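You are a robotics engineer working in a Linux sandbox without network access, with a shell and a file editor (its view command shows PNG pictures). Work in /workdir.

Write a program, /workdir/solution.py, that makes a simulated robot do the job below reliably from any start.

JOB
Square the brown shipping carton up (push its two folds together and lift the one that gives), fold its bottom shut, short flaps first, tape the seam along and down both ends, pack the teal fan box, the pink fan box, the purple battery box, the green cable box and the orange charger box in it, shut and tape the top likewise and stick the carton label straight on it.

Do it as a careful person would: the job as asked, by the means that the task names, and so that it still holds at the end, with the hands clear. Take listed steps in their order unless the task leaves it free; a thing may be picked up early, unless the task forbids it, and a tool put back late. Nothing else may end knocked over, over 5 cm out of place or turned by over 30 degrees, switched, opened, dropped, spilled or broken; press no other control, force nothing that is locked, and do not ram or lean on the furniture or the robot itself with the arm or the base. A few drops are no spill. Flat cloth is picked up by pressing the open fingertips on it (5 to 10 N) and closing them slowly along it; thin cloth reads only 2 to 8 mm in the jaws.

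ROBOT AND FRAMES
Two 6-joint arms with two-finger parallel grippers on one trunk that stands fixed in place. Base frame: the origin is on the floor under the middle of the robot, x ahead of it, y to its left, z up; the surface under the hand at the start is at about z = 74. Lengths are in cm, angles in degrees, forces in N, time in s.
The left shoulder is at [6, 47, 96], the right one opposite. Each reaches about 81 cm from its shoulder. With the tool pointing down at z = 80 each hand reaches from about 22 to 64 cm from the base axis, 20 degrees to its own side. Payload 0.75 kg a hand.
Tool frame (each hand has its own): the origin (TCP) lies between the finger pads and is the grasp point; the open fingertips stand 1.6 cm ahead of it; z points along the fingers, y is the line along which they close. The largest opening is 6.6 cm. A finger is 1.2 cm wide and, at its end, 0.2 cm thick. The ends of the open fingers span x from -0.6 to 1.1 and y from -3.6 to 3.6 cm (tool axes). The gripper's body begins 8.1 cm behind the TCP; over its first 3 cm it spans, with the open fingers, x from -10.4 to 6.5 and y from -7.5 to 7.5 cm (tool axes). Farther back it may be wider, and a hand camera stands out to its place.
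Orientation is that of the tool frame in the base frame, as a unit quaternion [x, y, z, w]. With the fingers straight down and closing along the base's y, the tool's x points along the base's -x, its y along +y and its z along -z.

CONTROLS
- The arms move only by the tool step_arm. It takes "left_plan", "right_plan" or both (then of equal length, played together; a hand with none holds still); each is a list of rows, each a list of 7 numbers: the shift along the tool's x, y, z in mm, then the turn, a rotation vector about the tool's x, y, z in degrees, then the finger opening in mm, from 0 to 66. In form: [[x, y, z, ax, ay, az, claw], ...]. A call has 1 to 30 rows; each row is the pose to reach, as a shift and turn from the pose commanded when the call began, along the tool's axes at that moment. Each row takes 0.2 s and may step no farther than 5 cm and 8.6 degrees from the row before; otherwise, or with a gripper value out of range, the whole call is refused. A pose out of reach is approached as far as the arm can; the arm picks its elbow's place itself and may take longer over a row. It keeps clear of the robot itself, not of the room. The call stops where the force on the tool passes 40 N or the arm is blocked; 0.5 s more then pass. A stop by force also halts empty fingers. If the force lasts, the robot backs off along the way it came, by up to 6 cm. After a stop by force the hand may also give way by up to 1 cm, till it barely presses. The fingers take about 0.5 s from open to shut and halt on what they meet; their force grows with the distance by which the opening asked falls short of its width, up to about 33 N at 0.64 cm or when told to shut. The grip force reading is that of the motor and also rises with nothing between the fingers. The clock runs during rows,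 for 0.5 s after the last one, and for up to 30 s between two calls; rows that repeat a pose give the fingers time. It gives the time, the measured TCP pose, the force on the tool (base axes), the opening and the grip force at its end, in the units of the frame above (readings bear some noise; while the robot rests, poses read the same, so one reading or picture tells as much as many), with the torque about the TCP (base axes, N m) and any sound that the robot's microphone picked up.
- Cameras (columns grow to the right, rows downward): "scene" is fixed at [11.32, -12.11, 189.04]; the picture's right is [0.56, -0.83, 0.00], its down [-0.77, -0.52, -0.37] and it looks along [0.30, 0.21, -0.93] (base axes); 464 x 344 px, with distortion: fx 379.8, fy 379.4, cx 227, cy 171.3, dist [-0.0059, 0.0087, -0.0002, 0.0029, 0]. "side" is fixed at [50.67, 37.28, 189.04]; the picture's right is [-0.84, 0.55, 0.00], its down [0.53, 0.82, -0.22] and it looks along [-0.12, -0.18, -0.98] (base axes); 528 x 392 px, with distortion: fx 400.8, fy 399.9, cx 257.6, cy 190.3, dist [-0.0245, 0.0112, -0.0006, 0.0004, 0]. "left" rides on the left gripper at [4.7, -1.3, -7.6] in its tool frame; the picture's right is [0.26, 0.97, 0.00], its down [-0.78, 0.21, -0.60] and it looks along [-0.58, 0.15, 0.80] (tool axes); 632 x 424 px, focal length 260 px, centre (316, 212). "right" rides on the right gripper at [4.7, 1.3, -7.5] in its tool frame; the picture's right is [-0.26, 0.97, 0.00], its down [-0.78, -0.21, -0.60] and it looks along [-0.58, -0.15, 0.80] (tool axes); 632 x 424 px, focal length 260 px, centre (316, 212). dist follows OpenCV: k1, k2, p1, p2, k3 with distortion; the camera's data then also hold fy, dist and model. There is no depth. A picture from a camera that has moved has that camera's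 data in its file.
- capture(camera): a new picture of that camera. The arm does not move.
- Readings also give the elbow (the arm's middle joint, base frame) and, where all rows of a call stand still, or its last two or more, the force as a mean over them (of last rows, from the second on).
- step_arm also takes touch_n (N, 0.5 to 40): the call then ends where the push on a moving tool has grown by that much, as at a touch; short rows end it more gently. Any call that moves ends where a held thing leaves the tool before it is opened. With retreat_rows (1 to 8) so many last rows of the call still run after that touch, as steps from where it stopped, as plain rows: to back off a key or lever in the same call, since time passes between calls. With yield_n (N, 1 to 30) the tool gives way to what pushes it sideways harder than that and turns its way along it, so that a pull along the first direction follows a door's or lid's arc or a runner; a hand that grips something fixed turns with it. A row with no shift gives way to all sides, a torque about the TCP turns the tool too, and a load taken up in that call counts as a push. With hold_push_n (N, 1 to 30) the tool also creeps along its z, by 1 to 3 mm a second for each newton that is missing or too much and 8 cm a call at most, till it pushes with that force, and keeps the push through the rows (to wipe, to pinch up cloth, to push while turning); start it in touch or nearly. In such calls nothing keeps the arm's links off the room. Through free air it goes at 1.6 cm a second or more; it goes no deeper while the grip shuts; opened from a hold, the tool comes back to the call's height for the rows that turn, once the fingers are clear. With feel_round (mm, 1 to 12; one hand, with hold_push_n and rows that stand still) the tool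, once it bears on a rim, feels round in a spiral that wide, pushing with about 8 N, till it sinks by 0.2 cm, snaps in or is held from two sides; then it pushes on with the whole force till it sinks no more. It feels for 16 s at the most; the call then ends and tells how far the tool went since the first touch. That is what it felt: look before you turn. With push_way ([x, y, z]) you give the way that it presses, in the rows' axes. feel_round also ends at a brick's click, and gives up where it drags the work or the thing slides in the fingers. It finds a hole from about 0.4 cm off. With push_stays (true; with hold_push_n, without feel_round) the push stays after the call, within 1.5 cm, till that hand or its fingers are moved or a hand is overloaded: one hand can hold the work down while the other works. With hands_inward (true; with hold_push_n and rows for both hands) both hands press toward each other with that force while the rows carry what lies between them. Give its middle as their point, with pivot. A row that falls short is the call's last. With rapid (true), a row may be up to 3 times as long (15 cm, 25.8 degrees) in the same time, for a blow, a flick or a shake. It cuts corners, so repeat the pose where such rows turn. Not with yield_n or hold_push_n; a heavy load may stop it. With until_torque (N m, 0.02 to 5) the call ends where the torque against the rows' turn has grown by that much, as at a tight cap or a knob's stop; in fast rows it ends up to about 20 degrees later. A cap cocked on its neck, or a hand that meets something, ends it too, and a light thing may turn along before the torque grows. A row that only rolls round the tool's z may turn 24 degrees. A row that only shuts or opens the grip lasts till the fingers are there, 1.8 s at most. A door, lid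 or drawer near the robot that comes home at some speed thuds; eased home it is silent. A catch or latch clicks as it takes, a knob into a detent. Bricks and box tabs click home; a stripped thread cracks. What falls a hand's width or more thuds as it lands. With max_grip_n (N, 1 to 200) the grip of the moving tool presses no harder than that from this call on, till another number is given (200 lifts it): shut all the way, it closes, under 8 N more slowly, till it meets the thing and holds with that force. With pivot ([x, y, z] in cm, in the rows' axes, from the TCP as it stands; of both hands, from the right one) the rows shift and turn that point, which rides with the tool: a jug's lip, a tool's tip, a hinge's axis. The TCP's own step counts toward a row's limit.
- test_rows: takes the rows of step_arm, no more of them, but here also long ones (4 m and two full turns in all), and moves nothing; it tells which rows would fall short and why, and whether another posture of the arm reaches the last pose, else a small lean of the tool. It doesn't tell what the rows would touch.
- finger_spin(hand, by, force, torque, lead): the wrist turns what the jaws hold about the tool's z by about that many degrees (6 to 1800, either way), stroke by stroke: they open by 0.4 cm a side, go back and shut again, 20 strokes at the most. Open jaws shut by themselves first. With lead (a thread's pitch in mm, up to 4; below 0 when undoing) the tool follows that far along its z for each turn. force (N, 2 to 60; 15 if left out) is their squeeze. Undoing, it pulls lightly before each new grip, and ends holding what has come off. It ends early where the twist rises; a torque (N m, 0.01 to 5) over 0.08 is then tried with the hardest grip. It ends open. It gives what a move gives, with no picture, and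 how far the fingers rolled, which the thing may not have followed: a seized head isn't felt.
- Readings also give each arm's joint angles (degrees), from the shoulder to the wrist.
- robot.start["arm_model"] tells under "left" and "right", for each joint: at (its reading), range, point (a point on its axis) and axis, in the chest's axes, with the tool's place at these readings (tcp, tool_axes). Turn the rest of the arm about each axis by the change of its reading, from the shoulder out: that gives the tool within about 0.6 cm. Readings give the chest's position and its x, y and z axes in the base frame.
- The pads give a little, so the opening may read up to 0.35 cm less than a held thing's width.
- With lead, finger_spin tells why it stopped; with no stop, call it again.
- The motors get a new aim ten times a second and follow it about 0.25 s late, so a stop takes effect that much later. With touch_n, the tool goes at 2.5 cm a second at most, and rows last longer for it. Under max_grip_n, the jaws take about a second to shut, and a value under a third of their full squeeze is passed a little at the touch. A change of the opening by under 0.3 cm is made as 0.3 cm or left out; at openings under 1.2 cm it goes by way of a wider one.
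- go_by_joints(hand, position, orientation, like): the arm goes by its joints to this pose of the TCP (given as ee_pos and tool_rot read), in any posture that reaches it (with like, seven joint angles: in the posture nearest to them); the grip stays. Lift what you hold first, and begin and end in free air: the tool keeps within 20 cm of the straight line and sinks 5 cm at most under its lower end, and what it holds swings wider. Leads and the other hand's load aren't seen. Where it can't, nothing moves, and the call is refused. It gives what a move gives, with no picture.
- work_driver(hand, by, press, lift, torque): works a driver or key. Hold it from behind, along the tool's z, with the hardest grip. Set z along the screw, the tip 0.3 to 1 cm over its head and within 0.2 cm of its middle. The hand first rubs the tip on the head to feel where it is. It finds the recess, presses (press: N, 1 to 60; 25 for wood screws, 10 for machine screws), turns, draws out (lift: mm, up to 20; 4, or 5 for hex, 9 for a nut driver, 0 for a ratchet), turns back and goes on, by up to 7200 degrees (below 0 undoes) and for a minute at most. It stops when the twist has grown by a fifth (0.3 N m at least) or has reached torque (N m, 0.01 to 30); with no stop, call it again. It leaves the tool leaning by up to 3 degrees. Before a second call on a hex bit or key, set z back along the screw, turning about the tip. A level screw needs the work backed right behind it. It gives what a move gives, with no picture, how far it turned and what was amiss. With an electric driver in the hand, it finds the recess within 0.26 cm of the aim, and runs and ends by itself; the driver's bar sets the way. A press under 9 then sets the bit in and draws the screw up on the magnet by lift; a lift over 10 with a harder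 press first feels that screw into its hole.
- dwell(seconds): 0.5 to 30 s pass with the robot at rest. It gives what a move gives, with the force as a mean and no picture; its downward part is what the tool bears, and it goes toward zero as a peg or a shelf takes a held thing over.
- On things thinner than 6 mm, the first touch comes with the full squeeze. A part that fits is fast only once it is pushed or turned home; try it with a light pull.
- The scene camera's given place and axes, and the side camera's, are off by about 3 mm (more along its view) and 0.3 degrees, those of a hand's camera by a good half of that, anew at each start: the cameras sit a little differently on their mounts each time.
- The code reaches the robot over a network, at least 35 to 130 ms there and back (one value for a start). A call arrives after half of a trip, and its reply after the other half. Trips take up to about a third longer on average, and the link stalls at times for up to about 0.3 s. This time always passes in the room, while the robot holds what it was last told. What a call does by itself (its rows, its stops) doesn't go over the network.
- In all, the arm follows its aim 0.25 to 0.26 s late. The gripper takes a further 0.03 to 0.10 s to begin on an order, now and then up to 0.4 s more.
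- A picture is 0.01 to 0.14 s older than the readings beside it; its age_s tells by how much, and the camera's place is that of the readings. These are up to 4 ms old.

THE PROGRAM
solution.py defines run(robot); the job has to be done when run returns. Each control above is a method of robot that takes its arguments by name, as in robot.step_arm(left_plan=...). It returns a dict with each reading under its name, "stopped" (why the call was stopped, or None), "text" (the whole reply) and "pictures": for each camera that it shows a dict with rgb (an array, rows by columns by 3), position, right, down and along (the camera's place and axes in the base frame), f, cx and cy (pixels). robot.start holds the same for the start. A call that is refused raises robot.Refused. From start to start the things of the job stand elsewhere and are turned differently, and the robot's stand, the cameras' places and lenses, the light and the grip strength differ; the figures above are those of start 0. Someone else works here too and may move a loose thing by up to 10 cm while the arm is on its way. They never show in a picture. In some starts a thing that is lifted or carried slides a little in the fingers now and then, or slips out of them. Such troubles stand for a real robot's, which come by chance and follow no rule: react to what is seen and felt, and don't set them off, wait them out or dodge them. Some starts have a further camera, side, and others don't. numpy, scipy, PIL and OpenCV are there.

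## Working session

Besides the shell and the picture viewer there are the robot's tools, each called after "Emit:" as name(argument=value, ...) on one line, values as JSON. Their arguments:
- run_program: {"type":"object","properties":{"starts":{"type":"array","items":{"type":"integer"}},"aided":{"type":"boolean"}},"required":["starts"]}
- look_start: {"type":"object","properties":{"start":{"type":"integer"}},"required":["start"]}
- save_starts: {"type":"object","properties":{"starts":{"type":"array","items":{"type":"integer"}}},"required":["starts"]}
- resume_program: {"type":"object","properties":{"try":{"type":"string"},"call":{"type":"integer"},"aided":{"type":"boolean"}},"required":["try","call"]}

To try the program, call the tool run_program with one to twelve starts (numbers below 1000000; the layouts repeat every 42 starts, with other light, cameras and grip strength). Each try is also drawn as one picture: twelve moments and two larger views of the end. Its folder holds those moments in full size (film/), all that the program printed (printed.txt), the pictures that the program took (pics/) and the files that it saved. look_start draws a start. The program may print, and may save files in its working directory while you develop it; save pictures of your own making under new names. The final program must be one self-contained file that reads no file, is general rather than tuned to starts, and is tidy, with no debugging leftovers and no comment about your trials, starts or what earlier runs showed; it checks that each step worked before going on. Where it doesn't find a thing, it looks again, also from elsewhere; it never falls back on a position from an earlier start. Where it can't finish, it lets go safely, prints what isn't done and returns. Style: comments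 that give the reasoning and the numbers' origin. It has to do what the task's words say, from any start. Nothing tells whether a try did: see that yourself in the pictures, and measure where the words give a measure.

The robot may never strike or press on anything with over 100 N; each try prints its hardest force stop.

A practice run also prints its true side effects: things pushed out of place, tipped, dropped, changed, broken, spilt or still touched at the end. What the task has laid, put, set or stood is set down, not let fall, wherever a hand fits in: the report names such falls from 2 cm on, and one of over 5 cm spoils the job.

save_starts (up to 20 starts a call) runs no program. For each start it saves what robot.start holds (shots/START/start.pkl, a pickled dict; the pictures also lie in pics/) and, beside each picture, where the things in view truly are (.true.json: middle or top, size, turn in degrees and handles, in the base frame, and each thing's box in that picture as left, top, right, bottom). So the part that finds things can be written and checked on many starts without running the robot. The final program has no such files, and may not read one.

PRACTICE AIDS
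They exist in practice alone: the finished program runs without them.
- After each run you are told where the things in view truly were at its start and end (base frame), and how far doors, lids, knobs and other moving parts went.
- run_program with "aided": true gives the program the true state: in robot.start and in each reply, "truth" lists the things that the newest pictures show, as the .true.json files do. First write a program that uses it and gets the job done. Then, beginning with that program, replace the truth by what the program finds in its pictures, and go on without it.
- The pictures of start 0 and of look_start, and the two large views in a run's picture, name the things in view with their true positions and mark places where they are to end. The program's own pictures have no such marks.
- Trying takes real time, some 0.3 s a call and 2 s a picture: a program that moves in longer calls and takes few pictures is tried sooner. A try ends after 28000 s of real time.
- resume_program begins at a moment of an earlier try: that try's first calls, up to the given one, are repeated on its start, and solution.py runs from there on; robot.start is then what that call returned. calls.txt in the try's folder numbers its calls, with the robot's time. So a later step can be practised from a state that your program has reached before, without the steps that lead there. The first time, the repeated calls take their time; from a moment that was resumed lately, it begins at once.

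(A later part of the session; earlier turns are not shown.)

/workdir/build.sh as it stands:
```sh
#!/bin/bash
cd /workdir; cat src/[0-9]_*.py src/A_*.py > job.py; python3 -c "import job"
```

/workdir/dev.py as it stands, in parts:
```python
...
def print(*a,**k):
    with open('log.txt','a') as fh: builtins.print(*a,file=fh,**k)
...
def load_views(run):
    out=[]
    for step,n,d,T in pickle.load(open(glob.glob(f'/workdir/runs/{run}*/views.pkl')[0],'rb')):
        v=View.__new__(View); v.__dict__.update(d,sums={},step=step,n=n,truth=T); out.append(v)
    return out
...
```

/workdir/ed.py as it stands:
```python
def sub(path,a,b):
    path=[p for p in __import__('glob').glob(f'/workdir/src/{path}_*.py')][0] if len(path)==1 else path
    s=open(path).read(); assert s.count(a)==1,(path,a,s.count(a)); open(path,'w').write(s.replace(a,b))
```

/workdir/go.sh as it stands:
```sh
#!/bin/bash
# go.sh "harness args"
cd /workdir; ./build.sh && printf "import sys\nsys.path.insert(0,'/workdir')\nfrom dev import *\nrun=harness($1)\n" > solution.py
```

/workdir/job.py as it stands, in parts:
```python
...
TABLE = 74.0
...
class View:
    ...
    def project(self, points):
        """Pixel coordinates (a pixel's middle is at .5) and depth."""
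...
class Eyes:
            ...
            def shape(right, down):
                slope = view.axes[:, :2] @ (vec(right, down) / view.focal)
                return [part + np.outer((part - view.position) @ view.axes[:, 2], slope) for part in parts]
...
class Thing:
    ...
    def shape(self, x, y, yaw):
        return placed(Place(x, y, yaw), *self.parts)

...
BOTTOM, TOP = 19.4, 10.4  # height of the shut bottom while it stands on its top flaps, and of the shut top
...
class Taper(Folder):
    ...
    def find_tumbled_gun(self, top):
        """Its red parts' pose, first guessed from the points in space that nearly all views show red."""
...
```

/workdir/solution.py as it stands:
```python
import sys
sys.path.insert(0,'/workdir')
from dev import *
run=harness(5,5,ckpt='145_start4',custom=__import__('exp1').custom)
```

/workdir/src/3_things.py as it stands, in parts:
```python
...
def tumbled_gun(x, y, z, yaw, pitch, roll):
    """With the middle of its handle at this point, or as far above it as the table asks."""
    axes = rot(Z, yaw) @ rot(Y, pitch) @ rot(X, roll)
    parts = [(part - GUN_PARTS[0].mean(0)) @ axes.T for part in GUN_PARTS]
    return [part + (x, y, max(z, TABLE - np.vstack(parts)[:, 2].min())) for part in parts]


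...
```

```bash
cd /workdir; cat > tmp/v.py <<'E'
import sys; sys.path.insert(0,'/workdir')
from dev import *
import builtins
V=[v for v in load_views('152') if 262<=v.n<=273]
W=Image.new('RGB',(1264,636))
for j,v in enumerate(V[:6]):
    im=Image.fromarray(v.rgb); d=ImageDraw.Draw(im)
    for part in tumbled_gun(46.3,-16.7,89.2,148.5,-58.4,222.):
        px,_=v.project(part)
        for p in px: d.ellipse((p[0]-2,p[1]-2,p[0]+2,p[1]+2),fill=(0,255,255))
    W.paste(im.resize((421,318)),(j%3*421,j//3*318))
    builtins.print(v.n,[(t['centre'],t.get('handles'),t['yaw'],t.get('tilt')) for t in v.truth if 'gun' in t['name']])
W.save('tmp/v.png')
E
python3 tmp/v.py; cat src/3_things.py | sed -n 1,150p
```

```text
262 []
264 []
266 []
268 []
270 []
272 []


# ---------------------------------------------------------------------------------------------
# The things. Sizes are measured on them; each has its own frame, with heights above the table.
# ---------------------------------------------------------------------------------------------

def table_grid(height):
    """Points a cm apart over the part of the table that the hands reach."""
    x, y = np.meshgrid(np.arange(14.0, 76), np.arange(-56.0, 70), indexing="ij")
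    return np.dstack([x, y, np.full_like(x, TABLE + height)])


@dataclass(frozen=True)
class Thing:
    name: str
    paint: tuple        # its colours, and those that show where it is not
    parts: tuple        # its coloured parts, each a convex cloud of points
    patch: float        # half the width of the first part, by which it is sought
    area: float         # cm2 of its colours that a clear view shows at least
    period: float = 180
    share: float = 0.75  # of the outline that has its colours at least

    def shape(self, x, y, yaw):
        return placed(Place(x, y, yaw), *self.parts)

    def refine(self, views, guess, spread=(2, 2, 8)):
        """Its place near the guess, or None if what is there does not look like it."""
        x, y, yaw = fit(views, self.paint, self.shape, (guess.x, guess.y, guess.yaw), spread)
        share, area = evidence(views, self.paint, self.shape(x, y, yaw))
        return Place(x, y, wrap(yaw, self.period)) if share > self.share and area > self.area else None

    def search(self, views, allowed=lambda points: True):
        """Its place anywhere on the table. Steep views count most, as low ones smear it along their line."""
        middle = self.parts[0].mean(0)
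        grid = table_grid(middle[2])
        seen = sum(view.sample(view.mask(*self.paint[0]), grid) * view.axes[2, 2] ** 2 for view in views)
        spots = cv2.GaussianBlur(seen, (0, 0), self.patch) - cv2.GaussianBlur(seen, (0, 0), 2 * self.patch)
        spots *= allowed(grid)
        for _ in range(3):
            spot = grid[np.unravel_index(spots.argmax(), spots.shape)]
            guesses = [Place(*spot[:2], yaw).moved(*-middle[:2]) for yaw in np.arange(0, self.period, 6)]
            guess = max(guesses, key=lambda place: cover(views, self.paint, placed(place, *self.parts)))
            place = self.refine(views, guess, (1 + self.patch, 1 + self.patch, 15))
            if place:
                return place
            spots[np.linalg.norm(grid - spot, axis=2) < 2 * self.patch] = 0
        return None


def standing(size):
    return block(vec(*size), (0, 0, size[2] / 2))


FAN, SMALL, CHARGER = (18.4, 5.9, 6.6), (7.2, 4.0, 2.4), (7.0, 4.2, 3.4)
SIZES = dict(teal=FAN, pink=FAN, purple=SMALL, green=SMALL, orange=CHARGER)
BOXES = {colour: Thing(colour + " box", ((colour,), ("table",)), (standing(size),), size[1] / 2,
                       0.25 * size[0] * size[1]) for colour, size in SIZES.items()}

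# From near by, over the dark table, a hand camera overexposes them, the orange one to a pale brown.
PALE_BOXES = {colour: replace(box, paint=(("brown" if colour == "orange" else colour, "white"), ("table",)))
              for colour, box in BOXES.items()}

CARD = ("brown",), ("table", "white")
FLAT_CARTON = Thing("flat carton", CARD, (standing((28.4, 42.7, 1.1)),), 10, 400)

# The tape gun lies on its side, x from the handle to the nose; its roll's hub and its handle are red.
GUN = Thing("tape gun", (("red",), ("table", "brown", "white")),
            (disc(3.7, (3.63, 0.85, 5.3)), block(vec(13.0, 2.15, 2.85), (-8.85, -1.8, 2.85))), 3, 35, 360)

# Its whole outline, for when it has fallen: handle, roll and the tape that runs to the nose.
GUN_PAINT = ("red", "brown"), ("table",)
GUN_PARTS = (GUN.parts[1], np.r_[disc(5.6, (3.6, 0.85, 0.5)), disc(5.6, (3.6, 0.85, 5.3))],
             block(vec(5.7, 4, 4.8), (12.5, -3.6, 2.9)))


def tumbled_gun(x, y, z, yaw, pitch, roll):
    """With the middle of its handle at this point, or as far above it as the table asks."""
    axes = rot(Z, yaw) @ rot(Y, pitch) @ rot(X, roll)
    parts = [(part - GUN_PARTS[0].mean(0)) @ axes.T for part in GUN_PARTS]
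    return [part + (x, y, max(z, TABLE - np.vstack(parts)[:, 2].min())) for part in parts]


LABEL_SIZE, LABEL_HEIGHT = vec(11.4, 7.6, 0), 7.5
LABEL = Thing("label", (("white",), ("table", "dark")), (block(LABEL_SIZE, (0, 0, LABEL_HEIGHT)),), 3, 40)

# The squared carton, x across it and y along its seams: half its outer size, and its panels.
WIDE, LONG, WALL, FLAP = 9.35, 12.9, 10.1, 9.15
BOARD = 0.35  # the card's thickness; the folds lie in its inner face
BOTTOM, TOP = 19.4, 10.4  # height of the shut bottom while it stands on its top flaps, and of the shut top
OVER_FLAPS = BOARD + WALL + FLAP + 2.5


def upper_edge(side, angle):
    """Of the carton lying open toward the robot, its end walls at `angle` to the table (90 is square)."""
    across = 2 * (WIDE - BOARD)
    return vec(0, side * (LONG - BOARD + BOARD * sin(angle)) - across * cos(angle), 2 * BOARD + across * sin(angle))


def tube(x, y, yaw, angle):
    section = [vec(0, LONG, 0), vec(0, -LONG, 0), upper_edge(1, angle), upper_edge(-1, angle)]
    return placed(Place(x, y, yaw), np.array([p + X * k * (WALL / 2 + FLAP) for p in section for k in (-1, 0, 1)]))


def carton(height, share=0.75):
    """The square carton with an outline this high, as its flaps stand."""
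    return Thing("carton", CARD, (standing((2 * WIDE, 2 * LONG, height)),), 8, 200, share=share)


def creased(top):
    """With only its long flaps standing."""
    flaps = (block(vec(BOARD, 2 * LONG, FLAP), (side * WIDE, 0, top + FLAP / 2 - BOARD)) for side in (-1, 1))
    return replace(carton(top, 0.5), parts=(*carton(top).parts, *flaps))


HEADSTAND, OPEN_CARTON = carton(WALL + 2 * FLAP, 0.4), carton(BOARD + WALL + FLAP, 0.5)


@dataclass(frozen=True)
class Block:
    """Something to keep clear of."""
    place: Place
    size: tuple

    def gap(self, points):
        beyond = np.abs(self.place.local(points)) - vec(*self.size) * (0.5, 0.5, 1)
        return np.linalg.norm(np.maximum(beyond, 0), axis=-1) + np.minimum(beyond.max(-1), 0)


def gun_blocks(gun):
    """Handle, roll (as an eight-pointed star within its circle's reach) and nose."""
    return [Block(gun.moved(-8.0, -1.2), (14.8, 3.4, 4.3)), Block(gun.moved(12.5, -3.6), (5.7, 5.2, 5.6)),
            *(Block(gun.moved(3.63, 0.85, a), (10.9, 4.5, 5.8)) for a in (0, 45, 90, 135))]


def feeder_block(label):
    return Block(label.moved(2.6), (11.8, 12.0, LABEL_HEIGHT))


# The robot's own base plate and the arms' pedestals on it, with the margin that the robot keeps from them.
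BASE = [Block(Place(0, 0), (35, 160, 9.7)), *(Block(Place(0, y), (35, 28, 14)) for y in (-47, 47))]
# The hand behind its fingers, in the tool's axes: their rail, the camera, the bracket opposite it, the wrist.
HAND_BODY = np.r_[block(vec(3.6, 15, 2.5), (0, 0, -9.35)), block(vec(2.3, 5, 2.2), (5.35, 0, -8.5)),
                  block(vec(4.9, 5.2, 4), (-7.95, 0, -11.5)), block(vec(6, 7, 6), (0, 0, -HAND))]


def clearance(tcp, axes, blocks):
    return min(b.gap(tcp + HAND_BODY @ axes.T).min() for b in blocks)
```

View /workdir/tmp/v.png

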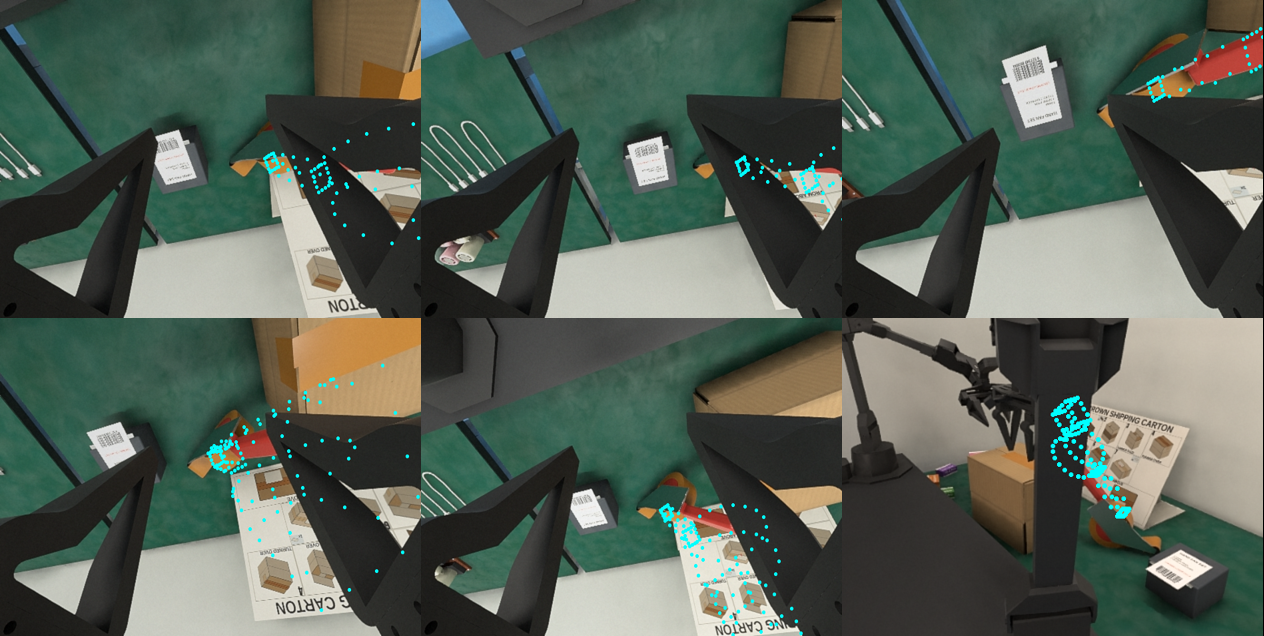

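```bash
cd /workdir; python3 - <<'E'
from ed import sub
sub('3','''    """With the middle of its handle at this point, or as far above it as the table asks."""''','''    """With the middle of its handle at this point, or as near to it as lets the gun rest on the table."""''')
sub('3','''    return [part + (x, y, max(z, TABLE - np.vstack(parts)[:, 2].min())) for part in parts]''','''    resting = TABLE - np.vstack(parts)[:, 2].min()
    return [part + (x, y, np.clip(z, resting, resting + 1)) for part in parts]''')
E
./build.sh; cat > tmp/v.py <<'E'
import sys; sys.path.insert(0,'/workdir')
from dev import *
import builtins
job.print=builtins.print
A=load_views('152')
J=pickle.load(open(glob.glob('/workdir/runs/145_start4/ck5.pkl')[0],'rb'))
ns=[v.n for v in A]; builtins.print(ns[:70])
groups=[]
for i,v in enumerate(A):
    if v.rgb.shape[0]!=424 and A[i-1].rgb.shape[0]==424 and all(u.rgb.shape[0]==424 for u in A[i-5:i]) and i>=5: groups.append(A[i-4:i+len(J.eyes.fixed)])
W=Image.new('RGB',(1264,636))
for k,V in enumerate(groups[:5]):
    J.sweep=lambda arm:V[:4]; J.eyes.room=lambda:V[4:]
    num=J.find_tumbled_gun(BOTTOM); builtins.print(V[0].n,np.round(num,1))
    if k==2:
      for j,v in enumerate(V[:6]):
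        im=Image.fromarray(v.rgb); d=ImageDraw.Draw(im)
        for part in tumbled_gun(*num):
            px,_=v.project(part)
            for p in px: d.ellipse((p[0]-2,p[1]-2,p[0]+2,p[1]+2),fill=(0,255,255))
        W.paste(im.resize((421,318)),(j%3*421,j//3*318))
W.save('tmp/v.png')
E
python3 tmp/v.py
```

```text
[142, 163, 165, 167, 169, 171, 173, 173, 191, 195, 216, 218, 220, 222, 224, 226, 226, 244, 248, 262, 264, 266, 268, 270, 272, 272, 282, 284, 286, 288, 290, 292, 292, 302, 304, 306, 308, 310, 312, 312, 323, 325, 327, 329, 331, 333, 333, 345, 347, 349, 351, 353, 355, 355, 367, 369, 371, 373, 375, 377, 377, 387, 389, 391, 393, 395, 397, 397, 406, 408]
165 [ 33.7 -28.3  58.9  11.6   1.7   2.8]
218 [ 33.2 -28.5  77.2  11.4   1.8   3.3]
264 [ 42.1 -13.4  86.4 -12.3  56.3 -16.7]
284 [ 42.3 -13.1  89.5 -14.1  55.6 -18.8]
304 [ 42.4 -13.   90.7 -12.   56.3 -15.8]
```

```bash
cd /workdir; ./build.sh; cp job.py solution.py
```

```text
(no output)
```

Emit:
run_program(starts=[4], aided=true)

```text
start 4: the program ran to its end; ended at 868 s after 548 calls; force stops 0; side effects: none; picture: runs/153_start4/film.png
truly, at the start (base frame, cm): brown shipping carton middle [34.0, 14.0, 74.2], turned -90.0 degrees; teal fan box middle [43.0, 33.5, 77.3], turned 0.0 degrees; brown shipping carton inside top [29.5, 14.0, 83.3], turned -90.0 degrees; pink fan box middle [48.8, 48.7, 77.3], turned 158.0 degrees; purple battery box middle [31.7, 55.0, 75.2], turned -158.0 degrees; green cable box middle [22.7, 35.8, 75.2], turned 164.0 degrees; orange charger box middle [22.9, 45.2, 75.7], turned -108.0 degrees; carton label middle [44.5, -39.0, 81.5], turned -90.0 degrees; brown shipping carton back wall middle [34.0, -4.0, 75.2], turned to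 178.0 degrees (shut 90.0, open 0.0); brown shipping carton back top flap middle [43.6, -4.0, 75.2], turned to 0.0 degrees (shut 90.0, open 0.0); brown shipping carton right wall middle [34.0, -7.5, 74.5], turned to 2.0 degrees (shut 90.0, open 0.0); brown shipping carton back bottom flap middle [24.4, -4.0, 75.2], turned to 0.0 degrees (shut 90.0, open 0.0); brown shipping carton front top flap middle [43.6, 14.0, 74.2], turned to 0.0 degrees (shut 90.0, open 0.0); brown shipping carton left wall middle [34.0, 17.5, 74.9], turned to 2.0 degrees (shut 90.0, open 0.0); brown shipping carton front bottom flap middle [24.4, 14.0, 74.2], turned to 0.0 degrees (shut 90.0, open 0.0); brown shipping carton left top flap middle [43.2, 17.5, 74.9], turned to 0.0 degrees (shut 90.0, open 0.0)
truly, at the end (base frame, cm): brown shipping carton middle [52.5, 5.7, 79.2], turned -92.0 degrees; carton label middle [47.8, 6.6, 84.5], turned -3.0 degrees; brown shipping carton left top flap middle [43.6, 14.3, 83.9], turned to 90.0 degrees (shut 90.0, open 0.0); brown shipping carton back top flap middle [38.7, 6.5, 84.3], turned to 90.1 degrees (shut 90.0, open 0.0); red tape gun middle [37.0, -25.2, 76.9], turned 11.0 degrees; brown shipping carton right top flap middle [43.0, -1.9, 83.9], turned to 90.0 degrees (shut 90.0, open 0.0); brown shipping carton left wall middle [43.8, 18.9, 79.2], turned to 90.7 degrees (shut 90.0, open 0.0); brown shipping carton right wall middle [42.8, -6.5, 79.2], turned to 90.7 degrees (shut 90.0, open 0.0); brown shipping carton back wall middle [34.1, 6.7, 79.2], turned to 89.3 degrees (shut 90.0, open 0.0); brown shipping carton front top flap middle [47.9, 5.9, 84.3], turned to 90.2 degrees (shut 90.0, open 0.0); label feeder middle [47.1, -39.0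, 77.7], turned -90.0 degrees
truly, parts that move: brown shipping carton back wall turns from 90 (shut) to 0 (open) degrees: 178 at the start, 45 to 178 on the way, 89.3 at the end; brown shipping carton back top flap turns from 90 (shut) to 0 (open) degrees: 0 at the start, -17.4 to 90.3 on the way, 90.1 at the end; brown shipping carton right wall turns from 90 (shut) to 0 (open) degrees: 2 at the start, 2 to 135 on the way, 90.7 at the end; brown shipping carton back bottom flap turns from 90 (shut) to 0 (open) degrees: 0 at the start, -1.5 to 90.3 on the way, 90 at the end; brown shipping carton front top flap turns from 90 (shut) to 0 (open) degrees: 0 at the start, -18.5 to 90.3 on the way, 90.2 at the end; brown shipping carton left wall turns from 90 (shut) to 0 (open) degrees: 2 at the start, 2 to 135 on the way, 90.7 at the end; brown shipping carton front bottom flap turns from 90 (shut) to 0 (open) degrees: 0 at the start, -0.3 to 90.3 on the way, 90.1 at the end; brown shipping carton left top flap turns from 90 (shut) to 0 (open) degrees: 0 at the start, -1.5 to 105.9 on the way, 90 at the end
ox [43.15 34.02  0.13] [43.32 33.52  0.09]
grip teal Place(x=np.float64(43.32300170161539), y=np.float64(33.524879450775714), yaw=np.float64(0.09408113123028272)) 90 0
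approach pink box [ 48.71  48.92 -21.69] [ 48.68  48.81 -21.96]
grip pink Place(x=np.float64(48.6801200621066), y=np.float64(48.81206975156821), yaw=np.float64(-21.96245431491549)) 90 0
approach purple box [31.67 55.25 22.4 ] [31.74 55.16 22.27]
grip purple Place(x=np.float64(31.739116172406025), y=np.float64(55.156679279488905), yaw=np.float64(22.267659443661415)) 82 0
approach green box [ 22.65  35.87 -15.47] [ 22.79  35.8  -16.74]
grip green Place(x=np.float64(22.788953291725914), y=np.float64(35.80442595511511), yaw=np.float64(-16.73840996090452)) 89 -7
approach orange box [22.93 45.51 72.32] [22.89 45.14 71.23]
grip orange Place(x=np.float64(22.891241637186027), y=np.float64(45.143357611950904), yaw=np.float64(71.22851108714119)) 113 7
creased Place(x=np.float64(38.0171220365347), y=np.float64(4.172877852215629), yaw=np.float64(0.7698164983788729)) Place(x=np.float64(37.88973845479185), y=np.float64(4.110688124199006), yaw=np.float64(1.6241977463046737))
taped 0.0 [ 0  0  0 -1  0  0  0  1  0  0  0 -1  1  0  1  2  0  1 -1  2  0  0 16 36]
approach tape gun [ 36.05 -25.24  11.69] [ 36.09 -25.5   11.62]
aim [ 1.2   0.61 -0.05  0.36] [-1.3 -0.2 -5.8]
aim [-0.05  0.57 -0.05  0.38] [-1.1 -0.6 -3. ]
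corner 2.6 -0.05192103449761021 [-0.4  0.3 -1.6]
strip ['rip, rip', 'rip, rip', 'rip', 'snap, rip', 'snap']
back (array([0.46577052, 0.04797434, 0.        ]), np.float64(-0.17833730469459397))
taped 18.8 [32 33 33 32 32 32 33 31 32 32 31 31 31 32 31 34 22 36 38 37 38 37 36 39]
taped 6.800000000000001 [32 31 31 31 31 32 32 32 20 -1  0  0 -1  0  0  1  1  0  1  1  0  2 15 37]
approach tape gun [ 36.09 -25.5   11.62] [ 36.6  -25.27  11.37]
aim [ 0.6   0.54 -0.05  0.29] [-1.1  0.2 -2.9]
corner 2.6 -0.12215091395169964 [ 0.3 -0.7 -2.8]
strip ['rip, rip', 'rip, rip, rip', 'rip', 'snap, rip', 'snap']
back (array([0.6932182 , 0.04145136, 0.        ]), np.float64(0.261048736779145))
taped 18.8 [32 31 31 31 32 32 31 31 31 31 32 32 31 30 31 33 23 37 39 38 37 36 38 37]
stuck (array([ 27.06021658, -14.90921398,   0.        ]), np.float64(-18.821508079536756))
approach label [ 4.462e+01 -3.889e+01  3.000e-02] [ 44.67 -38.94   0.16]
label [ 0.3 -0.1  0.  30.8] 0.9966408326185712 92.50321253982467
stuck (array([4.86569661, 0.51937564, 0.        ]), np.float64(0.33478208473020743))
The carton is packed and labelled.
```

View /workdir/runs/153_start4/film.png

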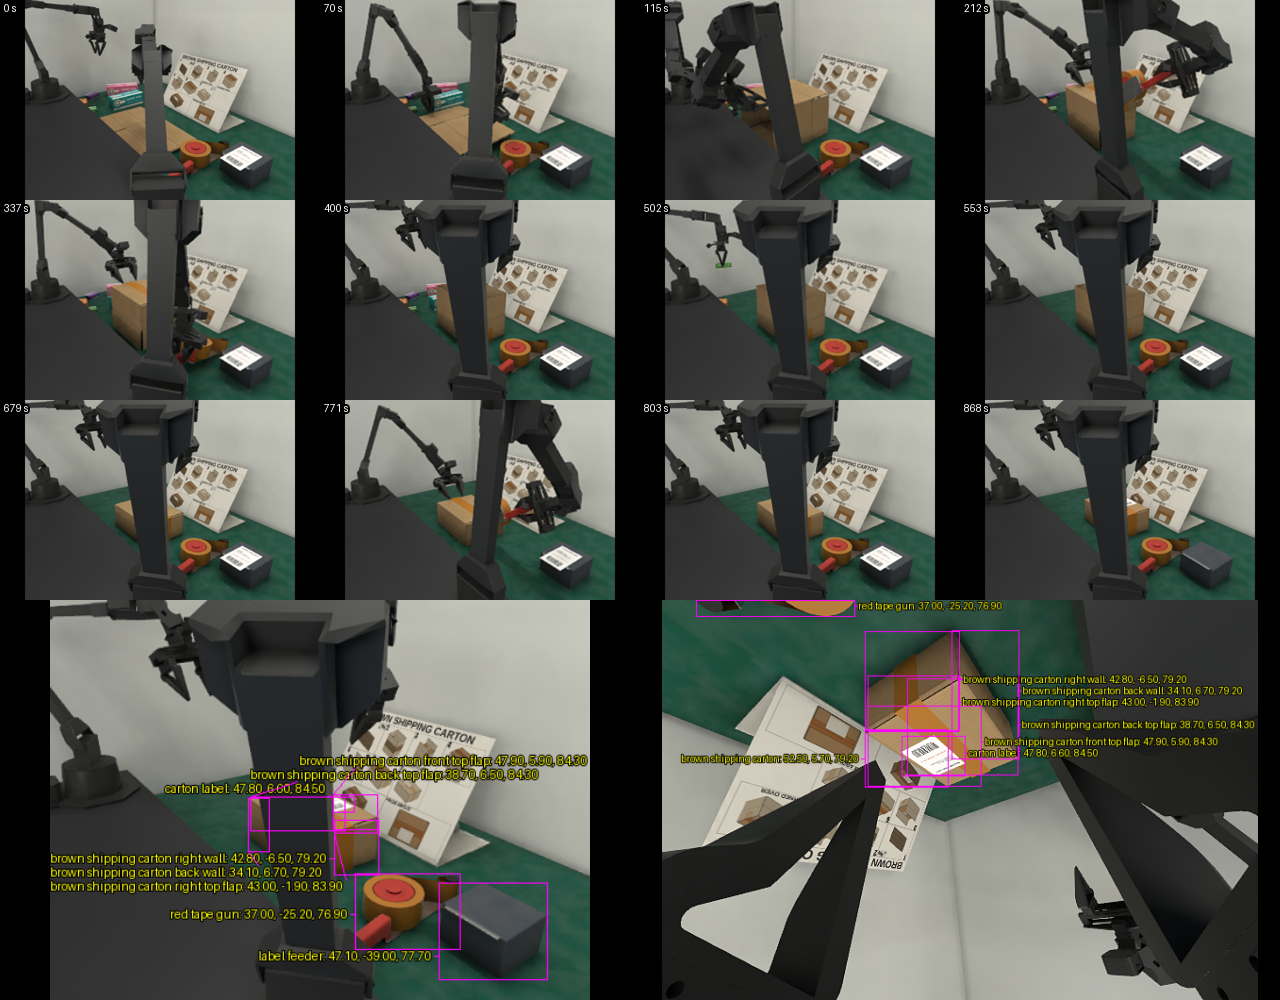

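```bash
cd /workdir; cp job.py tmp/fallback153.py; cat src/9_label.py; grep -n "While" runs/153*/printed.txt
```

```text
# ---------------------------------------------------------------------------------------------
# The label
# ---------------------------------------------------------------------------------------------

HELD = LABEL_SIZE[0] / 2 - 1.6  # from its middle to the fingertips, within the 2.4 cm that overhang the feeder
LABEL_ASIDE = 4.6  # from the seam to its middle: the leaflet shows it centred on a long flap
STUCK_LABEL = replace(LABEL, paint=(("white",), ("table", "brown")), parts=(block(LABEL_SIZE, (0, 0, TOP)),))


class Labeller(Packer):

    def take_label(self):
        """Pinches its free end, as level as the tape gun and the robot's base plate allow, and peels it off."""
        right = self.right

        def hover(label):
            self.label = label
            return right.reaching(looking(label(0, 0, LABEL_HEIGHT), label.axes @ DOWN, 24))

        def station(dip, claw, back=0.0, height=0.0):
            return Way(self.label(-HELD - back, 0, LABEL_HEIGHT + height), self.label.axes @ pointing(0, dip, 90), claw,
                       cocked=True)

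        def cost(dip):
            way = station(dip, 3, 3)
            if any(right.solve(station(dip, 3, back, height), spare=2) is None for back, height in ((0, 0), (3, 8))):
                return np.inf
            return dip + 30 * max(1 - clearance(way.tcp, way.axes, BASE + gun_blocks(self.gun)), 0)

        self.approach(right, LABEL, self.label, hover, self.seek_label)
        dip = min(range(25, 56, 5), key=cost)
        self.move({right: station(dip, 3, 3, 8)}, swing=True)
        self.move({right: station(dip, 3, 3)}, step=2)
        self.arms.settle(right, within=0.12)
        # The hand rises as it shuts, or the upper fingertip would come down on the feeder's edge.
        self.move({right: [station(dip, 3), station(dip, 1.8, 0, 0.3), station(dip, 0, 0, 0.9)]}, step=1, hold=4, touching=True)
        self.move({right: [station(dip, 0, 0.5, 2), station(dip, 0, 3, 6)]}, step=0.7)
        self.move({right: station(25, 0, 5, 14)}, step=1.5)

    def over_flap(self, height, back=0.0, claw=0.0):
        """The label's held end over its place. At a dip of 25 degrees the lower finger lies almost flat."""
        twist = rot(Y, self.twist)
        return Way(self.carton(LABEL_ASIDE, -HELD - back, TOP + height), self.carton.axes @ pointing(90, 25, 90) @ twist.T,
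                   claw, cocked=True)

    def aim_label(self):
        """Holds the label over the carton and turns it straight; tells whether there is one in the fingers."""
        def shape(along, across, twist, droop):
            axes = self.carton.axes @ rot(Z, 90) @ rot(Y, droop) @ rot(Z, twist)
            return [self.right.here().point + (block(LABEL_SIZE) + (HELD + along, across, 0)) @ axes.T]

        self.twist = 0.0
        self.move({self.right: self.over_flap(9),
                   self.left: looking(self.carton(LABEL_ASIDE, 0, TOP + 5), pointing(-90, 70), 22)}, swing=True)
        for _ in range(3):
            self.arms.settle(self.right)
            views = [self.eyes.hand(self.left)]
            numbers = fit(views, STUCK_LABEL.paint, shape, (0, 0, 0, 39), (1, 1.5, 20, 5))
            share, area = evidence(views, STUCK_LABEL.paint, shape(*numbers))
            print('label', np.round(numbers, 1), share, area)
            if share < 0.7 or area < 40:
                return False
            if abs(numbers[2]) < 2:
                break
            self.twist += numbers[2]
            self.move({self.right: self.over_flap(9)})
        return True

    def lay_label(self):
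        """The free end goes down first. The left hand holds it there while the right one draws away, then smooths it."""
        left, right = self.both

        def pressing(y, height, claw, down=0.0):
            return Way(self.carton(LABEL_ASIDE, y, TOP + height), self.carton.axes @ pointing(-90, 65), claw, -down * Z)

        for _ in range(3):
            self.take_label()
            if self.aim_label():
                break
            self.withdraw(*self.both)
        else:
            raise Trouble("the label does not come off its feeder")
        self.move({right: self.over_flap(0.6)}, step=0.8, touching=True)
        self.move({left: pressing(3, 4, 4)}, swing=True)
        self.move({left: pressing(3, 0, 4, 8)}, step=1)
        self.move({right: [self.over_flap(1, 0, 1), self.over_flap(1, 1.5, 1), self.over_flap(1.2, 4, 1),
                           self.over_flap(8, 8, 1)]}, step=0.7)
        self.withdraw(right)
        for claw in (0.8, 3.2, 5.6):
            for end in (-5.1, 5.1):
                self.move({left: [replace(left.way.shifted(1.2 * Z), push=0 * Z), pressing(-end / 4, 1.2, claw),
                                  pressing(-end / 4, 0, claw, 7), pressing(end, 0, claw, 7)]}, step=0.8)
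        self.move({left: pressing(5, 5, OPEN)})

    def label_skew(self):
        """How far the label on the carton is turned from its edges; None if there is none on it."""
        views = self.find_carton(carton(TOP), *self.both)
        aim = self.carton.moved(LABEL_ASIDE, 0, 90)
        label = STUCK_LABEL.refine(views, aim)
        print('stuck', label and (self.carton.local(label()), wrap(label.yaw - self.carton.yaw - 90, 180)))
        return abs(wrap(label.yaw - aim.yaw, 180)) if label and label.distance(aim) < 6 else None

    def stick_label(self):
        if self.label_skew() is None:
            self.lay_label()
        skew = self.label_skew()
        if skew is None or skew > 6:
            raise Trouble("no label lies straight on the carton")
```

```bash
cd /workdir; ls runs/153*/pics | wc -l; ls -l --time-style=full-iso runs/153*/ | head; ls -l --time-style=full-iso runs/153*/pics | sed -n '2p;3p;$p'; awk '{print $2}' runs/153*/calls.txt | sort | uniq -c | sort -rn | head; head -5 runs/153*/calls.txt | cut -c1-200; uptime; pgrep -af dry.py
```

```text
320
total 1272
-rw-r--r-- 1 agent agent   11186 1970-01-01 00:00:00.000000000 +0000 calls.txt
drwxr-xr-x 2 agent agent    4096 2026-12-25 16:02:52.247332644 +0000 film
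-rw-r--r-- 1 agent agent 1152744 1970-01-01 00:00:00.000000000 +0000 film.png
drwxr-xr-x 2 agent agent   12288 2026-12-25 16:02:30.285847804 +0000 pics
-rw-r--r-- 1 agent agent    4220 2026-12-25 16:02:30.755331616 +0000 printed.txt
-rw-r--r-- 1 agent agent  107597 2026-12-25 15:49:17.423930540 +0000 solution.py
-rw-r--r-- 1 agent agent    196 1970-01-01 00:00:00.000000000 +0000 000_left.json
-rw-r--r-- 1 agent agent 306313 1970-01-01 00:00:00.000000000 +0000 000_left.png
-rw-r--r-- 1 agent agent 352747 1970-01-01 00:00:00.000000000 +0000 590_right.png
      2 868.0
      2 802.8
      2 706.0
      2 678.5
      2 674.5
      2 610.8
      2 574.5
      2 552.5
      2 462.9
      2 443.9
1 0.9 s go_by_joints
2 1.8 s go_by_joints
3 6.3 s step_arm
4 6.4 s capture
5 6.5 s capture
 16:03:14 up 12:47,  0 users,  load average: 0.08, 0.12, 0.37
```

```bash
cd /workdir; ./go.sh "0,17,names=('label','gun')"
```

```text
(no output)
```

Emit:
run_program(starts=[30,32,13], aided=true)

```text
start 30: the program ran to its end; ended at 903 s after 565 calls; force stops 1, the hardest at 40 N; side effects: none; picture: runs/154_start30/film.png
truly, at the start (base frame, cm): teal fan box middle [61.9, 44.7, 77.3], turned 3.0 degrees; brown shipping carton inside top [49.0, 24.2, 83.3], turned -96.0 degrees; pink fan box middle [62.7, 60.0, 77.3], turned -155.0 degrees; purple battery box middle [43.6, 42.0, 75.2], turned -4.0 degrees; green cable box middle [45.5, 48.6, 75.2], turned -11.0 degrees; orange charger box middle [37.6, 56.8, 75.7], turned 72.0 degrees; carton label middle [50.1, -30.5, 81.5], turned -121.0 degrees; brown shipping carton back bottom flap middle [41.9, 6.9, 75.2], turned to 0.0 degrees (shut 90.0, open 0.0); brown shipping carton right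 bottom flap middle [41.9, 3.4, 74.5], turned to -0.0 degrees (shut 90.0, open 0.0); brown shipping carton left bottom flap middle [44.7, 28.2, 74.9], turned to 0.0 degrees (shut 90.0, open 0.0); brown shipping carton right wall middle [51.1, 2.3, 74.5], turned to 2.0 degrees (shut 90.0, open 0.0); brown shipping carton back wall middle [51.5, 5.8, 75.2], turned to 178.0 degrees (shut 90.0, open 0.0); brown shipping carton front bottom flap middle [43.9, 24.8, 74.2], turned to 0.0 degrees (shut 90.0, open 0.0); brown shipping carton left wall middle [53.8, 27.2, 74.9], turned to 2.0 degrees (shut 90.0, open 0.0); red tape gun middle [52.5, -16.4, 76.9], turned -8.0 degrees; brown shipping carton back top flap middle [61.0, 4.8, 75.2], turned to 0.0 degrees (shut 90.0, open 0.0)
truly, at the end (base frame, cm): brown shipping carton middle [53.0, 6.3, 79.2], turned -88.0 degrees; carton label middle [48.0, 6.3, 84.5], turned 3.0 degrees; brown shipping carton left top flap middle [43.5, 14.2, 83.9], turned to 89.9 degrees (shut 90.0, open 0.0); brown shipping carton right top flap middle [44.2, -2.0, 83.9], turned to 89.9 degrees (shut 90.0, open 0.0); brown shipping carton left wall middle [43.4, 18.7, 79.2], turned to 90.5 degrees (shut 90.0, open 0.0); brown shipping carton back top flap middle [39.2, 6.0, 84.3], turned to 90.1 degrees (shut 90.0, open 0.0); brown shipping carton right wall middle [44.3, -6.6, 79.2], turned to 90.5 degrees (shut 90.0, open 0.0); brown shipping carton back wall middle [34.7, 5.8, 79.2], turned to 89.5 degrees (shut 90.0, open 0.0); brown shipping carton front top flap middle [48.5, 6.2, 84.3], turned to 90.1 degrees (shut 90.0, open 0.0); label feeder middle [52.3, -31.8, 77.7], turned -121.0 degrees; red tape gun middle [54.7, -16.5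, 76.9], turned -9.0 degrees
truly, parts that move: brown shipping carton back bottom flap turns from 90 (shut) to 0 (open) degrees: 0 at the start, 0 to 90.3 on the way, 90 at the end; brown shipping carton right bottom flap turns from 90 (shut) to 0 (open) degrees: -0 at the start, -0.5 to 111.1 on the way, 89.8 at the end; brown shipping carton left bottom flap turns from 90 (shut) to 0 (open) degrees: 0 at the start, -0.8 to 110.2 on the way, 89.8 at the end; brown shipping carton right wall turns from 90 (shut) to 0 (open) degrees: 2 at the start, 2 to 135 on the way, 90.5 at the end; brown shipping carton back wall turns from 90 (shut) to 0 (open) degrees: 178 at the start, 45 to 178 on the way, 89.5 at the end; brown shipping carton front bottom flap turns from 90 (shut) to 0 (open) degrees: 0 at the start, 0 to 90.3 on the way, 90 at the end; brown shipping carton left wall turns from 90 (shut) to 0 (open) degrees: 2 at the start, 2 to 135 on the way, 90.5 at the end; brown shipping carton back top flap turns from 90 (shut) to 0 (open) degrees: 0 at the start, -18.4 to 90.3 on the way, 90.1 at the end

start 32: the program ran to its end; ended at 907 s after 566 calls; force stops 0; side effects: none; picture: runs/154_start32/film.png
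truly, at the start (base frame, cm): brown shipping carton middle [41.0, 12.6, 74.2], turned -88.0 degrees; teal fan box middle [51.7, 33.5, 77.3], turned -10.0 degrees; brown shipping carton inside top [36.6, 12.4, 83.3], turned -88.0 degrees; pink fan box middle [60.9, 46.8, 77.3], turned 176.0 degrees; purple battery box middle [36.6, 29.0, 75.2], turned 3.0 degrees; green cable box middle [33.4, 36.3, 75.2], turned 7.0 degrees; orange charger box middle [41.9, 49.6, 75.7], turned -71.0 degrees; carton label middle [44.2, -44.6, 81.5], turned -72.0 degrees; brown shipping carton back bottom flap middle [32.2, -5.8, 75.2], turned to 0.0 degrees (shut 90.0, open 0.0); brown shipping carton front bottom flap middle [31.4, 12.2, 74.2], turned to 0.0 degrees (shut 90.0, open 0.0); brown shipping carton left bottom flap middle [31.6, 15.7, 74.9], turned to 0.0 degrees (shut 90.0, open 0.0); brown shipping carton right bottom flap middle [32.7, -9.3, 74.5], turned to -0.0 degrees (shut 90.0, open 0.0); brown shipping carton back wall middle [41.8, -5.4, 75.2], turned to 178.0 degrees (shut 90.0, open 0.0); brown shipping carton left wall middle [40.9, 16.1, 74.9], turned to 2.0 degrees (shut 90.0, open 0.0); brown shipping carton right wall middle [41.9, -8.9, 74.5], turned to 2.0 degrees (shut 90.0, open 0.0); brown shipping carton back top flap middle [51.4, -4.9, 75.2], turned to 0.0 degrees (shut 90.0, open 0.0)
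truly, at the end (base frame, cm): brown shipping carton middle [51.0, 2.7, 79.2], turned -90.0 degrees; carton label middle [46.8, 3.0, 84.6], turned 0.0 degrees; brown shipping carton right top flap middle [41.8, -5.6, 83.9], turned to 89.9 degrees (shut 90.0, open 0.0); brown shipping carton right wall middle [41.9, -10.1, 79.2], turned to 89.2 degrees (shut 90.0, open 0.0); brown shipping carton left top flap middle [41.8, 10.7, 83.9], turned to 89.9 degrees (shut 90.0, open 0.0); brown shipping carton back top flap middle [37.2, 2.4, 84.3], turned to 89.7 degrees (shut 90.0, open 0.0); brown shipping carton left wall middle [41.7, 15.2, 79.2], turned to 89.2 degrees (shut 90.0, open 0.0); brown shipping carton back wall middle [32.7, 2.4, 79.2], turned to 90.8 degrees (shut 90.0, open 0.0); brown shipping carton front top flap middle [46.4, 2.7, 84.3], turned to 90.2 degrees (shut 90.0, open 0.0); red tape gun middle [49.4, -26.8, 76.9], turned 6.0 degrees; brown shipping carton back bottom flap middle [37.2, 2.4, 74.2], turned to 90.0 degrees (shut 90.0, open 0.0); label feeder middle [46.7, -43.7, 77.7], turned -72.0 degrees
truly, parts that move: brown shipping carton back bottom flap turns from 90 (shut) to 0 (open) degrees: 0 at the start, -0.9 to 90.3 on the way, 90 at the end; brown shipping carton front bottom flap turns from 90 (shut) to 0 (open) degrees: 0 at the start, 0 to 90.3 on the way, 90 at the end; brown shipping carton left bottom flap turns from 90 (shut) to 0 (open) degrees: 0 at the start, -0.3 to 109.7 on the way, 89.8 at the end; brown shipping carton right bottom flap turns from 90 (shut) to 0 (open) degrees: -0 at the start, -1.1 to 111.4 on the way, 89.8 at the end; brown shipping carton back wall turns from 90 (shut) to 0 (open) degrees: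 178 at the start, 45 to 178 on the way, 90.8 at the end; brown shipping carton left wall turns from 90 (shut) to 0 (open) degrees: 2 at the start, 2 to 135 on the way, 89.2 at the end; brown shipping carton right wall turns from 90 (shut) to 0 (open) degrees: 2 at the start, 2 to 135 on the way, 89.2 at the end; brown shipping carton back top flap turns from 90 (shut) to 0 (open) degrees: 0 at the start, -17.2 to 90.3 on the way, 89.7 at the end

start 13: the program ran to its end; ended at 905 s after 575 calls; force stops 0; side effects: none; picture: runs/154_start13/film.png
truly, at the start (base frame, cm): brown shipping carton middle [31.7, 21.4, 74.2], turned -85.0 degrees; teal fan box middle [54.3, 35.9, 77.3], turned 176.0 degrees; brown shipping carton inside top [27.3, 21.0, 83.3], turned -85.0 degrees; pink fan box middle [52.5, 50.7, 77.3], turned -108.0 degrees; purple battery box middle [24.6, 47.3, 75.2], turned 79.0 degrees; green cable box middle [35.6, 38.8, 75.2], turned -166.0 degrees; orange charger box middle [32.9, 48.0, 75.7], turned -128.0 degrees; carton label middle [59.6, -34.6, 81.5], turned -96.0 degrees; brown shipping carton back wall middle [33.1, 3.4, 75.2], turned to 178.0 degrees (shut 90.0, open 0.0); brown shipping carton back bottom flap middle [23.5, 2.7, 75.2], turned to 0.0 degrees (shut 90.0, open 0.0); brown shipping carton right wall middle [33.4, -0.1, 74.5], turned to 2.0 degrees (shut 90.0, open 0.0); brown shipping carton right bottom flap middle [24.2, -0.8, 74.5], turned to -0.0 degrees (shut 90.0, open 0.0); brown shipping carton back top flap middle [42.7, 4.2, 75.2], turned to 0.0 degrees (shut 90.0, open 0.0); brown shipping carton right top flap middle [42.6, 0.7, 74.5], turned to -0.0 degrees (shut 90.0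, open 0.0); brown shipping carton front bottom flap middle [22.1, 20.6, 74.2], turned to 0.0 degrees (shut 90.0, open 0.0); brown shipping carton left wall middle [31.4, 24.9, 74.9], turned to 2.0 degrees (shut 90.0, open 0.0)
truly, at the end (base frame, cm): brown shipping carton middle [51.7, 4.0, 79.2], turned -91.0 degrees; carton label middle [47.1, 4.0, 84.6], turned -1.0 degrees; brown shipping carton left top flap middle [42.6, 12.5, 83.9], turned to 89.9 degrees (shut 90.0, open 0.0); brown shipping carton right top flap middle [42.4, -3.7, 83.9], turned to 89.9 degrees (shut 90.0, open 0.0); brown shipping carton right wall middle [42.2, -8.3, 79.2], turned to 91.0 degrees (shut 90.0, open 0.0); brown shipping carton left wall middle [42.8, 17.1, 79.2], turned to 91.0 degrees (shut 90.0, open 0.0); brown shipping carton back top flap middle [37.9, 4.7, 84.3], turned to 90.1 degrees (shut 90.0, open 0.0); red tape gun middle [39.6, -28.6, 76.9], turned 13.0 degrees; brown shipping carton back wall middle [33.3, 4.8, 79.2], turned to 89.0 degrees (shut 90.0, open 0.0); brown shipping carton front top flap middle [47.1, 4.1, 84.3], turned to 90.1 degrees (shut 90.0, open 0.0)
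truly, parts that move: brown shipping carton back wall turns from 90 (shut) to 0 (open) degrees: 178 at the start, 45.4 to 178 on the way, 89 at the end; brown shipping carton back bottom flap turns from 90 (shut) to 0 (open) degrees: 0 at the start, -1 to 90.3 on the way, 89.9 at the end; brown shipping carton right wall turns from 90 (shut) to 0 (open) degrees: 2 at the start, 2 to 134.6 on the way, 91 at the end; brown shipping carton right bottom flap turns from 90 (shut) to 0 (open) degrees: -0 at the start, -1.6 to 110.9 on the way, 89.8 at the end; brown shipping carton back top flap turns from 90 (shut) to 0 (open) degrees: 0 at the start, -17.4 to 90.3 on the way, 90.1 at the end; brown shipping carton right top flap turns from 90 (shut) to 0 (open) degrees: -0 at the start, -1.3 to 105.8 on the way, 89.9 at the end; brown shipping carton front bottom flap turns from 90 (shut) to 0 (open) degrees: 0 at the start, -0.9 to 90.3 on the way, 90.1 at the end; brown shipping carton left wall turns from 90 (shut) to 0 (open) degrees: 2 at the start, 2 to 134.6 on the way, 91 at the end
```

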